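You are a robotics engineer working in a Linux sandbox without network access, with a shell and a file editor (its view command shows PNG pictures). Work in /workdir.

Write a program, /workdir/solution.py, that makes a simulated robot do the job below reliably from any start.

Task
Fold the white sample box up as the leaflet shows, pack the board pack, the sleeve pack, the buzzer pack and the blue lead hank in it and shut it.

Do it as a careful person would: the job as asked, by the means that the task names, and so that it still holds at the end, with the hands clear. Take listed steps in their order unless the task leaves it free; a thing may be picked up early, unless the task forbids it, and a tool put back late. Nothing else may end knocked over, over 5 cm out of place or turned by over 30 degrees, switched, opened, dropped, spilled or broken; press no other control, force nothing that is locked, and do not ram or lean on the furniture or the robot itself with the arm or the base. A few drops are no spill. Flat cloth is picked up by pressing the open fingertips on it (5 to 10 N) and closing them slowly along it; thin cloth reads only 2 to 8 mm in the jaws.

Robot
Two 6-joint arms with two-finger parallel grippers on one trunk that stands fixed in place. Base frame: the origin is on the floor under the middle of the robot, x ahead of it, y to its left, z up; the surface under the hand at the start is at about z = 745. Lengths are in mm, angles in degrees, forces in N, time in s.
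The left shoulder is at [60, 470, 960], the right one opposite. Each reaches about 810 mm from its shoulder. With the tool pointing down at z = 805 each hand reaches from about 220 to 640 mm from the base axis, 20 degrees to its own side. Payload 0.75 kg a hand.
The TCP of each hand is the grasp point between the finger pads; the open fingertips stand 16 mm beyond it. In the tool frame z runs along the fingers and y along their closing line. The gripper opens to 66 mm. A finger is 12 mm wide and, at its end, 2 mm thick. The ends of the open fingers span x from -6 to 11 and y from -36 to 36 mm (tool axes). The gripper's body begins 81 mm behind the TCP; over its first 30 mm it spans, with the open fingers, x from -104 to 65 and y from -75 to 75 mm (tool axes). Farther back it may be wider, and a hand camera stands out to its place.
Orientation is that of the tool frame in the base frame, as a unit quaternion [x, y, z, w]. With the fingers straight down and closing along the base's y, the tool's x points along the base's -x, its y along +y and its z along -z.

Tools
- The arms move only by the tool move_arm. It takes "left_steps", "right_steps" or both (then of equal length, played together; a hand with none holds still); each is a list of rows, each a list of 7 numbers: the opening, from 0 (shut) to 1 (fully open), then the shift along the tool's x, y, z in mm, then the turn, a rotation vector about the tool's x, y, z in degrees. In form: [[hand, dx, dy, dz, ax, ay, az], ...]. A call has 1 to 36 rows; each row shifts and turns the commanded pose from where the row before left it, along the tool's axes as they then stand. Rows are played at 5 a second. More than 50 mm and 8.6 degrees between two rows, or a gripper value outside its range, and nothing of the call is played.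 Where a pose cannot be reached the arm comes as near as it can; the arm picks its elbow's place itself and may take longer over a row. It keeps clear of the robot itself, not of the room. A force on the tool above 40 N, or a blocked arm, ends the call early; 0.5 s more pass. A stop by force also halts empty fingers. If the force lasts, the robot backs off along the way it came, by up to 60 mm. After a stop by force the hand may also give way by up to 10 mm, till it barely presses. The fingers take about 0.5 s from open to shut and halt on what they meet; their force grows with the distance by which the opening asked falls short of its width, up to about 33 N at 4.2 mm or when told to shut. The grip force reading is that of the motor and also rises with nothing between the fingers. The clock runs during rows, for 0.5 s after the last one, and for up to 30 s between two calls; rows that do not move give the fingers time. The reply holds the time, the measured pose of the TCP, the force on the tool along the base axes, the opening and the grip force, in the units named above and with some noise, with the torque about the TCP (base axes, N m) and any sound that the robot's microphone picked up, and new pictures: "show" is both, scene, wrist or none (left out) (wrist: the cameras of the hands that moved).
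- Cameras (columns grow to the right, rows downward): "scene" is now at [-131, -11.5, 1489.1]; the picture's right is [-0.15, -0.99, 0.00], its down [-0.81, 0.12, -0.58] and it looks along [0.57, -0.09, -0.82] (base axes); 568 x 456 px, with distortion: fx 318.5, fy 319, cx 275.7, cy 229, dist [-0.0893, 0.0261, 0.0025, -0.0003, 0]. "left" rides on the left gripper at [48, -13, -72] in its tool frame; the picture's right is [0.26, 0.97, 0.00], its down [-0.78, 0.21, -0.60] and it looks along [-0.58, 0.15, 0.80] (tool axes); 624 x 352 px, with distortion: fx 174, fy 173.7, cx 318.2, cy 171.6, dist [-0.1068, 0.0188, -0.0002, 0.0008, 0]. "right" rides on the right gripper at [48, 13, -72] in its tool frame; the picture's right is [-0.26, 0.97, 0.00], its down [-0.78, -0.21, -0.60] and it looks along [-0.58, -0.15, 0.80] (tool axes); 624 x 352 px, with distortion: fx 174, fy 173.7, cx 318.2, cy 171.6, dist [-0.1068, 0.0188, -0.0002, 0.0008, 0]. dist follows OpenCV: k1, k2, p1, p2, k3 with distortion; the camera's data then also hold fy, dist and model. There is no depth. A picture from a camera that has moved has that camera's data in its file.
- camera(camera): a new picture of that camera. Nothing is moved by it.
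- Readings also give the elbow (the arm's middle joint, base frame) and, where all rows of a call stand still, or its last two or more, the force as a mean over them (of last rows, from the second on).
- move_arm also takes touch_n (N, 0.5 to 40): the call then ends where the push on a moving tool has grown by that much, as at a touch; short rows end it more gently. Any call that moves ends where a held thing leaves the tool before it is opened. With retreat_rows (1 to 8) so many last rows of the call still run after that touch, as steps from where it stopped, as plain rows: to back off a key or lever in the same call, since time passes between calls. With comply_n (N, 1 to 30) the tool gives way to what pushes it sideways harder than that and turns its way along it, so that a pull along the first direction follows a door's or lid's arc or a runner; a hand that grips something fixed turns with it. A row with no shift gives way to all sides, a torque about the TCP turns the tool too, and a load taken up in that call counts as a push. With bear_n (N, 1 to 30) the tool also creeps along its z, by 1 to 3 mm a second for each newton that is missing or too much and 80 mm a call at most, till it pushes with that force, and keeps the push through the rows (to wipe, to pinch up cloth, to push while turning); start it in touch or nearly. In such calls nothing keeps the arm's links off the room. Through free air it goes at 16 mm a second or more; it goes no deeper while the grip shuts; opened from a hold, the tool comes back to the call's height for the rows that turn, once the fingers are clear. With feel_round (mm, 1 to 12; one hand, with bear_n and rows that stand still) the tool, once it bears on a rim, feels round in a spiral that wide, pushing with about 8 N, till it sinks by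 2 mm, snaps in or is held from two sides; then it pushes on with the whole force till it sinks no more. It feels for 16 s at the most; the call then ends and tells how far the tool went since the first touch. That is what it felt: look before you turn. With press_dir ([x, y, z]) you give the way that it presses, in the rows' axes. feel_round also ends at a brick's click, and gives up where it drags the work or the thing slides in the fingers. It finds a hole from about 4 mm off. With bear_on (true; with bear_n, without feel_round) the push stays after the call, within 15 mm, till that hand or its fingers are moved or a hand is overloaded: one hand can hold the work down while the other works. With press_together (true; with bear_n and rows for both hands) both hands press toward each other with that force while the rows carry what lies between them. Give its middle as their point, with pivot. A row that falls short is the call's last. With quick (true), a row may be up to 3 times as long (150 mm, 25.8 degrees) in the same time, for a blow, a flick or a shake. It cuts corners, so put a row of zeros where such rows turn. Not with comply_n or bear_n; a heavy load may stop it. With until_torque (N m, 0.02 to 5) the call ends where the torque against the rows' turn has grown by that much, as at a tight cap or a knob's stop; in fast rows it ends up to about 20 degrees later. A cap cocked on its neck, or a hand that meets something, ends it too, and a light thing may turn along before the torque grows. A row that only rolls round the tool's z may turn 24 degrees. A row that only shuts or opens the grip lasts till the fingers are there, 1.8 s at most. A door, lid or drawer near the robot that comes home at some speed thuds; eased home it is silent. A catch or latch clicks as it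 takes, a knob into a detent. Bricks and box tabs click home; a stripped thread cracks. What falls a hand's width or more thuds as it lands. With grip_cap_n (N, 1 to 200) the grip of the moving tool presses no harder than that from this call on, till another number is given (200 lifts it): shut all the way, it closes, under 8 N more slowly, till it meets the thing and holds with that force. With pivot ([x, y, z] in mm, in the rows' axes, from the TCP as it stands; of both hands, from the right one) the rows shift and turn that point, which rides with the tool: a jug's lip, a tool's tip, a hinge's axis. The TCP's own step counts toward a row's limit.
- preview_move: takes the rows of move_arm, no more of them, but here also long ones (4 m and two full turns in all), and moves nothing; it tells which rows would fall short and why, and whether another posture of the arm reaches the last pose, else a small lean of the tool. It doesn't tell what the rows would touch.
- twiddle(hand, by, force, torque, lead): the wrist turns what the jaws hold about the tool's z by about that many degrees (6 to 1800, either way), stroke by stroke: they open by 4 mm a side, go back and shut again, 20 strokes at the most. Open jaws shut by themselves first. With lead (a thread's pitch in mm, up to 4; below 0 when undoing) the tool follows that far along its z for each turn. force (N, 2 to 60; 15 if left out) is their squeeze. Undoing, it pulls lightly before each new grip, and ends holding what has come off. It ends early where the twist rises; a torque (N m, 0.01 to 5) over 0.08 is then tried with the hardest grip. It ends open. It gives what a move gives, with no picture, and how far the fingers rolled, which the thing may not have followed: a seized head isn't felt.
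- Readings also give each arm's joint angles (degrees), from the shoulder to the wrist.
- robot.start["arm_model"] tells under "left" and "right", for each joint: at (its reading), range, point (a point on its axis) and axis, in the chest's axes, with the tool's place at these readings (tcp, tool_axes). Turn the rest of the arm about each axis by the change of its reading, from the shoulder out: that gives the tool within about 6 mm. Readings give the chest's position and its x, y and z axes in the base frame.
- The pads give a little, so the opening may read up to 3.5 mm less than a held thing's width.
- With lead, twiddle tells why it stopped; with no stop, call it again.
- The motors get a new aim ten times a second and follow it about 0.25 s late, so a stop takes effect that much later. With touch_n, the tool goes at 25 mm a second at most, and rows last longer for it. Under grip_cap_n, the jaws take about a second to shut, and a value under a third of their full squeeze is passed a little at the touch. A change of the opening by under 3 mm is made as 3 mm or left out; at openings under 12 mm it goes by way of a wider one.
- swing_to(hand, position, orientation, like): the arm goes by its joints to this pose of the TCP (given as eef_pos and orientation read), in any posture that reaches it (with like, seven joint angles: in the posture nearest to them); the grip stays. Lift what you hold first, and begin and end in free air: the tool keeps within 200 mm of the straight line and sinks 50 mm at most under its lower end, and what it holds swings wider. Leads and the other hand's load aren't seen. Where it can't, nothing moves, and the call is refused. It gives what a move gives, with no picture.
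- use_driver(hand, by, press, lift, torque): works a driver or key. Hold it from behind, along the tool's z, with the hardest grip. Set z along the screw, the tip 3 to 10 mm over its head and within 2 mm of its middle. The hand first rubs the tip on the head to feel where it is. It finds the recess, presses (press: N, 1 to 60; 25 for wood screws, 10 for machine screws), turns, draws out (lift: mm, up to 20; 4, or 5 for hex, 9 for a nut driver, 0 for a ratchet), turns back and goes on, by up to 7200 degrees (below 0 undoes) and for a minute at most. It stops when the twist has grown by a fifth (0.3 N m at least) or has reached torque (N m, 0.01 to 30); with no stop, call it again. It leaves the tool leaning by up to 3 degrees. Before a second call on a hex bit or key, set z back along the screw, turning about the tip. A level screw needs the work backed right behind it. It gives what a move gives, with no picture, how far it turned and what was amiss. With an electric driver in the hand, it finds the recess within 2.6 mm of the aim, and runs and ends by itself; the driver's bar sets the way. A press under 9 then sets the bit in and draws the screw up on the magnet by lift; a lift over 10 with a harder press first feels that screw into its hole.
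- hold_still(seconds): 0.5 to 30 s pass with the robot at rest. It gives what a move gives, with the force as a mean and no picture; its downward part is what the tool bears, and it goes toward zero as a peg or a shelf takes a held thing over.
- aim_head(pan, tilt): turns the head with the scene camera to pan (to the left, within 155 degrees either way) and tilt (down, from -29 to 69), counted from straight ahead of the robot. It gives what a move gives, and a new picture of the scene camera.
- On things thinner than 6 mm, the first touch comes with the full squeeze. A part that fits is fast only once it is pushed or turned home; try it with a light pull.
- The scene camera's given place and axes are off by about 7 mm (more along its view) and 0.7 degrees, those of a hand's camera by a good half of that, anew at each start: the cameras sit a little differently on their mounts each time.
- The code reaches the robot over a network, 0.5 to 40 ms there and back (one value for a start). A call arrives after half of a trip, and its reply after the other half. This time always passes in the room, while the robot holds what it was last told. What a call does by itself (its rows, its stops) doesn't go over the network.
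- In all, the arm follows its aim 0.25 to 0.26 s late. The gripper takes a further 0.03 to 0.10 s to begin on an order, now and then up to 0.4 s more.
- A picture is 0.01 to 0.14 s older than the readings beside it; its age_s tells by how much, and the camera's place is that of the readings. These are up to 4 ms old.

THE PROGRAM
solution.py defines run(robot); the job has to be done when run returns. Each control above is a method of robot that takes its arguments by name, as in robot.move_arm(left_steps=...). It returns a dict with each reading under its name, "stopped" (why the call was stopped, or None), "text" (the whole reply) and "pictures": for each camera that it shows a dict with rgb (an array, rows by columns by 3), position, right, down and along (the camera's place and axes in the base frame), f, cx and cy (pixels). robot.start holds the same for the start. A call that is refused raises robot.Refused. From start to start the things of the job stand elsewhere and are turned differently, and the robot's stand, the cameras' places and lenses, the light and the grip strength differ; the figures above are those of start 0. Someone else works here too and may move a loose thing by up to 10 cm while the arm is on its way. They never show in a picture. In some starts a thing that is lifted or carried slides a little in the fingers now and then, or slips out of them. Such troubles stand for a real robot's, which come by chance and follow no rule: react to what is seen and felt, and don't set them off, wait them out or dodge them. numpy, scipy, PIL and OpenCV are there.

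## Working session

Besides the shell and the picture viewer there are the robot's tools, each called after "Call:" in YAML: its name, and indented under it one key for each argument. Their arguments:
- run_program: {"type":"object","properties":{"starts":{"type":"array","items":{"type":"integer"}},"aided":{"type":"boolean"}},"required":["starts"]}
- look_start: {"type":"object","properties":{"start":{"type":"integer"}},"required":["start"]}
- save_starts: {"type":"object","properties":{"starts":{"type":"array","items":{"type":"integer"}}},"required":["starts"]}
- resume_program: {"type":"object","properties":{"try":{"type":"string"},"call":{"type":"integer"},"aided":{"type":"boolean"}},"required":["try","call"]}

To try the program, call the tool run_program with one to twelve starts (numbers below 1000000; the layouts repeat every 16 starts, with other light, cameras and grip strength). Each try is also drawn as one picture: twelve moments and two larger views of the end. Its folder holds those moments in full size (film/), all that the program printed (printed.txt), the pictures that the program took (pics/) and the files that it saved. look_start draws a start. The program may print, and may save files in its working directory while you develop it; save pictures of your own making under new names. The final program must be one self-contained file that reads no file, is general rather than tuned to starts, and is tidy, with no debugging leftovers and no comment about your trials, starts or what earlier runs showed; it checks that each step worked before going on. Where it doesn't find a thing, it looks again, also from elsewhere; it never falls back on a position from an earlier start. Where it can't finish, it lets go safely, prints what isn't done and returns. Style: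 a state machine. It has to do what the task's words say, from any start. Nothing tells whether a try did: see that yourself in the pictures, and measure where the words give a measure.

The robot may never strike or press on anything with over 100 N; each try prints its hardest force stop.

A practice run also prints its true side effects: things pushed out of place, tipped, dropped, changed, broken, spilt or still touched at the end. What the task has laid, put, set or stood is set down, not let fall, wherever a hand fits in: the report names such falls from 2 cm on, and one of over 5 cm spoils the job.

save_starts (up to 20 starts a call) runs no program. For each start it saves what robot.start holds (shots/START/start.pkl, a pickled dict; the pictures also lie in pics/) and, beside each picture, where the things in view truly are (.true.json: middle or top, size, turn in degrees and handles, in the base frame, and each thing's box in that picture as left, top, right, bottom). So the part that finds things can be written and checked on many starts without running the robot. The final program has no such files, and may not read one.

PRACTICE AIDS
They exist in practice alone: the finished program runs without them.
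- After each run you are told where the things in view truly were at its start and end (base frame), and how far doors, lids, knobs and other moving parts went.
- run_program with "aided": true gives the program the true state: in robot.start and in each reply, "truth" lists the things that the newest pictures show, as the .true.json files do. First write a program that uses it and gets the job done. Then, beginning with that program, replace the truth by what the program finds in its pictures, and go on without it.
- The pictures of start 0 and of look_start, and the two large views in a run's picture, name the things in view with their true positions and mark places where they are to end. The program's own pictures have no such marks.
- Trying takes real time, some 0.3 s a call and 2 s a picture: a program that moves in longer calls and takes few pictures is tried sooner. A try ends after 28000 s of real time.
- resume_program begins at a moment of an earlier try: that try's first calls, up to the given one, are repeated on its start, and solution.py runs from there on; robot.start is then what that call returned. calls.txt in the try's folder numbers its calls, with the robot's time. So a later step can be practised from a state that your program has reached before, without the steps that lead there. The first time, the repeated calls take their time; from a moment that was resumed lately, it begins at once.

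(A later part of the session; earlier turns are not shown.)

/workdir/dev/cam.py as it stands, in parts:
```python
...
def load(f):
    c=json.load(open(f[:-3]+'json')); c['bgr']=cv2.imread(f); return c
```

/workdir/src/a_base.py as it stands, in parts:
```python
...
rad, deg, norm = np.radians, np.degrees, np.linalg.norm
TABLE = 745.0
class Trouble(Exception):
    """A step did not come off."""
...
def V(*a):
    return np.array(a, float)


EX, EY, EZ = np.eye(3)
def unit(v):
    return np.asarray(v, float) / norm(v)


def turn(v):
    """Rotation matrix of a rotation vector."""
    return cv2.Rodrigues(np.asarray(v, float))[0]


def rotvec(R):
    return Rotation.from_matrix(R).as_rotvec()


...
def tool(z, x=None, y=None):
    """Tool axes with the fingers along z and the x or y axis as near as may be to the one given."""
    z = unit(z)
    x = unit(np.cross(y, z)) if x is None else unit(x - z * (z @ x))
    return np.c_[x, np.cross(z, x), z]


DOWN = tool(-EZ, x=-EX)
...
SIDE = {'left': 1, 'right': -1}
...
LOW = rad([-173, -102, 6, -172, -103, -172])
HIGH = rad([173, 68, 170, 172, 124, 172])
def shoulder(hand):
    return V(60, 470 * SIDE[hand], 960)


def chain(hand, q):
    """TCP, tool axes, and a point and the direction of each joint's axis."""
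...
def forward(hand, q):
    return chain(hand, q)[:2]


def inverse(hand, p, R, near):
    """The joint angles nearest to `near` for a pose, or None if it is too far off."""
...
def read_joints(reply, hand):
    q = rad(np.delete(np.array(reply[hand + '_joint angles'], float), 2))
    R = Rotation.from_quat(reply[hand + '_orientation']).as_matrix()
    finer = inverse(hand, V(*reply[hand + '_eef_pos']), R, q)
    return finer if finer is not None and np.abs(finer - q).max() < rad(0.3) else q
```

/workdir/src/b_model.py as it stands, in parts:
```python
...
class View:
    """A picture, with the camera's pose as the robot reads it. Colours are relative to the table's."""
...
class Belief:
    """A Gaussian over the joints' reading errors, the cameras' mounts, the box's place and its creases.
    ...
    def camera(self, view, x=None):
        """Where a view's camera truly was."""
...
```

```bash
cd /workdir && cat > src/c_motion.py <<'E'

# ---------------------------------------------------------------- moving the soft arms

TCP, TIP, JAW = V(0, 0, 0), V(0, 0, 16), 66.0
SAG = rad([0, .114, .101, .124, .327, 0])           # per N m of weight
PLAY = rad([.156, .467, .183, .136, .203, .167])    # by which friction holds a joint back
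PLAY_LOADED = rad([0, .08, .069, .175, .021, 0])    # more of it, per N m of load
STIFFNESS = V(70, 265, 227, 78, 37, 10)             # N m / rad
READY = rad([45, 20, 80, 0, 70, 0])

# A way puts the point `tip` of the tool at `point`; what it leaves out stays as it was.
Way = namedtuple('Way', 'point axes opening push tip', defaults=(None,) * 5)
Step = namedtuple('Step', 'q opening push tip')


def dwell(rows, **change):
    return [Way(**change)] + [Way()] * (rows - 1)


class Frame(namedtuple('Frame', 'axes origin')):
    """A frame in which ways are laid out."""

    def point(self, *local):
        return self.origin + self.axes @ V(*local)

    def local(self, point):
        return (point - self.origin) @ self.axes

    def way(self, point=None, axes=None, opening=None, push=None, tip=None):
        return Way(None if point is None else self.point(*point), None if axes is None else self.axes @ axes,
                   opening, None if push is None else self.axes @ (push * np.ones(3)), tip)


class Arm:
    """An arm's state, and the rows that take it along a way in spite of its sag and friction."""

    def __init__(self, hand, belief, reply):
        self.hand, self.belief = hand, belief
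        self.read(reply)
        self.goal = Step(self.q, JAW, np.zeros(3), TIP)
        self.lean, self.command, self.doubt = np.zeros(6), self.aim(self.goal, 0), 1.0

    def read(self, reply):
        self.q = read_joints(reply, self.hand)
        self.opening = reply[self.hand + '_opening']

    def pose(self, q, tip=TIP):
        p, R = forward(self.hand, q + self.belief[self.hand + ' joints'])
        return p + R @ tip, R

    def where(self, tip=TIP):
        return self.pose(self.q, tip)[0]

    def lag(self):
        """From where the working point is to where it should be."""
        return self.pose(self.goal.q, self.goal.tip)[0] - self.where(self.goal.tip)

    def solve(self, point, axes, tip=TIP, near=READY):
        """The joint readings that put `tip` at a point, or None."""
        error = self.belief[self.hand + ' joints']
        q = inverse(self.hand, point - axes @ tip, axes, near + error)
        return None if q is None or (q - error < LOW).any() or (q - error > HIGH).any() else q - error

    def reaches(self, point, axes, tip=TIP):
        q = self.solve(point, axes, tip)
        return q is not None and q[2] > rad(28) and q[1] < rad(66) and np.abs(q[3:]).max() < rad(165)

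    def eased(self, point, axes, tip=TIP):
        """The axes, leant away from the shoulder as little as brings the point within easy reach."""
        across = unit(np.cross(point - shoulder(self.hand), EZ))
        for lean in rad(np.arange(0, 80, 3)):
            if self.reaches(point, turn(across * lean) @ axes, tip):
                return turn(across * lean) @ axes
        raise Trouble(f'the {self.hand} arm does not reach {np.round(point)}')

    def give(self, step):
        """How far the joints yield under a step's push."""
        p, R, points, axes = chain(self.hand, step.q)
        return np.cross(axes, p + R @ step.tip - points) @ step.push * 1e-3 / STIFFNESS

    def aim(self, step, lean):
        """The pose to command so that the arm comes to rest at a step, pushing as it says."""
        p, R, points, axes = chain(self.hand, step.q)
        weight = np.zeros(6)
        for mass, centre, n in ((1.0, (points[0] + points[2]) / 2, 2), (0.9, (points[2] + points[3]) / 2, 4),
                                (0.9, points[3] + R[:, 2] * 90, 6)):
            weight[:n] += 9.81e-3 * mass * (np.cross(centre - points[:n], -EZ) * axes[:n]).sum(1)
        give = self.give(step)
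        friction = PLAY + PLAY_LOADED * np.abs(weight - give * STIFFNESS)
        return forward(self.hand, step.q - SAG * weight + friction * lean + give)

    def rows(self, steps):
        rows = []
        for step in steps:
            self.lean = np.clip(self.lean + (step.q - self.goal.q + 0.4 * self.give(step)) / rad(0.06), -1, 1)
            self.goal = step
            (p0, R0), (p1, R1) = self.command, self.aim(step, self.lean)
            shift, twist = R0.T @ (p1 - p0), rotvec(R0.T @ R1)
            k = min(1, 49.5 / (norm(shift) + 1e-9), rad(8.5) / (norm(twist) + 1e-9))
            rows.append(np.r_[np.clip(step.opening / JAW, 0, 1), k * shift, deg(k * twist)].tolist())
            self.command = p0 + R0 @ shift * k, R0 @ turn(twist * k)
        return rows

    def learn(self, gain):
        """At rest in free air: infer from where the arm is what command it is following."""
        (p0, R0), (p1, R1) = self.command, self.aim(self.goal._replace(q=self.q), self.lean)
        self.command = p0 + gain * (p1 - p0), R0 @ turn(gain * rotvec(R0.T @ R1))

    def line(self, ways, pace=20.0, swing=5.0, start=None):
        """Steps along straight lines through the ways, of at most `pace` mm and `swing` degrees."""
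        last, steps = start or self.goal, []
        for way in ways:
            tip = way.tip if way.tip is not None else last.tip if way.point is None else TIP
            p, R = self.pose(last.q, tip)
            point = p if way.point is None else way.point
            twist = np.zeros(3) if way.axes is None else rotvec(R.T @ way.axes)
            opening = last.opening if way.opening is None else way.opening
            push, before = last.push if way.push is None else way.push * np.ones(3), last.push
            n = int(max(1, np.ceil(norm(point - p) / pace - 0.01), np.ceil(deg(norm(twist)) / swing - 0.01)))
            for k in np.arange(1, n + 1) / n:
                q = last.q if way.point is None else self.solve(p + (point - p) * k, R @ turn(twist * k), tip, last.q)
                if q is None or np.abs(q - last.q).max() > rad(40):
                    raise Trouble(f'the {self.hand} arm does not reach {np.round(point)}')
                last = Step(q, opening, before + (push - before) * k, tip)
                steps.append(last)
        return steps

    def swing(self, q, opening, last, floor):
        """Steps straight through joint space, raised wherever the fingertips would pass under `floor`."""
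        poses = [self.pose(last.q + (q - last.q) * k) for k in np.linspace(0, 1, 13)]
        need = [max(norm(b[0] - a[0]) / 36, deg(norm(rotvec(a[1].T @ b[1]))) / 7.2) for a, b in zip(poses, poses[1:])]
        n = int(max(1, np.ceil(12 * max(need)), np.ceil(np.abs(q - last.q).max() / rad(10))))
        floor, steps = min(floor, poses[0][0][2], poses[-1][0][2]), []
        for k in np.arange(1, n + 1) / n:
            between = last.q + (q - last.q) * k
            p, R = self.pose(between)
            raised = self.solve(p + EZ * max(0, floor - p[2]), R, TIP, between)
            steps.append(Step(between if raised is None else raised, opening, np.zeros(3), TIP))
        return steps

    def route(self, way, height):
        """Steps up to a height over the table, across, and down to a way."""
        tip, steps = TIP if way.tip is None else way.tip, []
        p, R = self.pose(self.goal.q)
        if p[2] < TABLE + height - 5:
            up = V(*p[:2], TABLE + height)
            steps = self.line([Way(up, self.eased(up, R), push=0)])
        last, top = ([self.goal] + steps)[-1], V(*way.point[:2], max(way.point[2], TABLE + height))
        q = self.solve(top, self.eased(top, way.axes, tip), tip)
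        steps += self.swing(q, last.opening if way.opening is None else way.opening, last, TABLE + height)
        return steps + self.line([way], start=steps[-1])


class Rig:
    """Both arms and the cameras."""

    def __init__(self, robot):
        self.robot, self.belief = robot, Belief()
        self.arms = {hand: Arm(hand, self.belief, robot.start) for hand in SIDE}
        self.left, self.right = self.arms.values()
        self.heard = ''

    def take(self, reply):
        for arm in self.arms.values():
            arm.read(reply)
        self.heard += str(reply.get('heard') or '')
        return reply

    def play(self, plans, free=False, **options):
        """Play steps, given for one arm or both; `free` says that they end touching nothing."""
        n = max(map(len, plans.values()))
        plans = {arm: [steps[(i * len(steps) - 1) // n] for i in range(1, n + 1)] for arm, steps in plans.items()}
        for i in range(0, n, 36):
            reply = self.take(self.robot.move_arm(
                **{arm.hand + '_steps': arm.rows(steps[i:i + 36]) for arm, steps in plans.items()}, **options))
            short = [key for key in reply if 'out of reach' in key]
            if reply['stopped'] or short:
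                for arm in plans:
                    arm.goal = arm.goal._replace(q=arm.q, push=np.zeros(3))
                    arm.learn(1)
                    arm.doubt = 1.0
                raise Trouble(f'a move ended early: {reply["stopped"] or reply[short[0]]}')
        for arm in plans if free else ():
            arm.learn(arm.doubt)
            arm.doubt = max(0.3, arm.doubt / (1 + arm.doubt))

    def move(self, arm, *ways, pace=20.0, swing=5.0, **options):
        self.play({arm: arm.line(ways, pace, swing)}, **options)

    def travel(self, arm, way, height=80, **options):
        self.play({arm: arm.route(way, height)}, free=True, **options)

    def park(self, *arms, height=110):
        """Take arms out of the head camera's view of the table."""
        self.play({arm: arm.route(Way(V(290, 430 * SIDE[arm.hand], 960), DOWN, JAW), height) for arm in arms},
                  free=True, grip_cap_n=200)

    def wait(self, seconds):
        self.take(self.robot.hold_still(seconds=seconds))

    def look(self, name):
        picture = self.take(self.robot.camera(camera=name))['pictures'][name]
        return View(name, picture, self.arms[name].q if name in self.arms else None)
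E
python3 - <<'E'
s=open('/workdir/src/a_base.py').read()
s=s.replace('''    z = unit(z)
    x = unit(np.cross(y, z)) if x is None else unit(x - z * (z @ x))''','''    z = unit(z)
    x = unit(np.cross(y, z)) if x is None else unit(V(*x) - z * (z @ x))''')
open('/workdir/src/a_base.py','w').write(s)
E
python3 - <<'E'
import pickle
r=pickle.load(open('/workdir/shots/0/start.pkl','rb')); print({k:(v if k not in('pictures','text','arm_model','truth') else '..') for k,v in r.items()})
E
cat runs/042_start9/printed.txt | tail -5; cat runs/042_start9/calls.txt | tail -3
```

```text
{'stopped': None, 'text': '..', 'time': 0.0, 'left_eef_pos': [390.9, 147.2, 973.7], 'left_orientation': [0.001, 1.0, 0.005, -0.005], 'left_contact_force': [-0.5, 0.3, 0.3], 'left_wrist_torque': [-0.01, -0.01, -0.04], 'left_opening': 66.1, 'left_gripper_force': 0.2, 'left_joint angles': [44.3, 22.1, 0.0, 75.9, 0.0, 82.8, 44.2], 'left_elbow': [180.1, 353.1, 1215.0], 'right_eef_pos': [364.1, -206.2, 1049.4], 'right_orientation': [-0.001, 1.0, -0.003, -0.004], 'right_contact_force': [-0.4, -1.0, 0.7], 'right_wrist_torque': [0.0, -0.01, 0.0], 'right_opening': 66.1, 'right_gripper_force': 0.1, 'right_joint angles': [41.0, 8.8, 0.0, 80.8, 0.0, 91.0, 40.8], 'right_elbow': [139.1, -401.0, 1247.0], 'chest position': [-0.1, 0.0, 959.9], 'chest axes': [[1.0, 0.0, 0.0], [0.0, 1.0, 0.0], [0.0, 0.0, 1.0]], 'head pan, tilt': [-8.5, 54.9], 'pictures': '..', 'arm_model': '..'}
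[170] held r at [ -1.3 -66.4  52.5] lag [1.3 1.4 4.5] F [-0. -2.  6.] o 46.8 0.0 | box [392.0, 26.0, 746.0] -5.0 0 ls?=89.7 lfe?=89.6 lbe=89.5 fw=89.5 top=80.7 in=98.4 bw=88.5 rs?=89.8 lw=88.7 rfe=89.6 rbe=89.5 lid=94.0 rw?=87.9 flap=85.9
[171] left off l at [  0.4 138.5  69.8] lag [-0.4  1.5  0.2] F [10. -6. -8.] o 0.0 20.1 | box [392.0, 26.0, 746.0] -5.0 0 ls=89.7 lfe?=89.6 lbe?=89.5 fw=89.5 top=80.7 in=98.4 bw=88.5 rs?=89.8 lw=88.7 rfe=89.6 rbe?=89.5 lid=94.1 rw=88.0 flap=85.8
[172] off r at [   0.4 -170.3  119. ] lag [-0.4  0.3  1. ] F [13. 15. -2.] o 46.8 0.2 | box [392.0, 25.0, 746.0] -5.0 0 ls?=89.7 lfe?=89.6 lbe=89.5 fw=89.5 top=80.7 in=98.4 bw=87.9 rs?=89.8 lw=88.7 rfe=89.6 rbe=89.5 lid=94.6 rw?=88.0 flap=85.2
[174] end r at [   0.4 -170.3  119. ] lag [-0.4  0.3  1. ] F [0. 0. 0.] o 46.8 None | box [392.0, 25.0, 746.0] -5.0 0 ls?=89.7 lfe?=89.6 lbe=89.5 fw=89.5 top=80.7 in=98.4 bw=87.9 rs?=89.8 lw=88.7 rfe=89.6 rbe=89.5 lid=94.6 rw?=88.0 flap=85.2
== checkpoint shut: call 175 t=668.4
173 667.3 s hold_still
174 667.3 s camera
175 668.4 s hold_still
```

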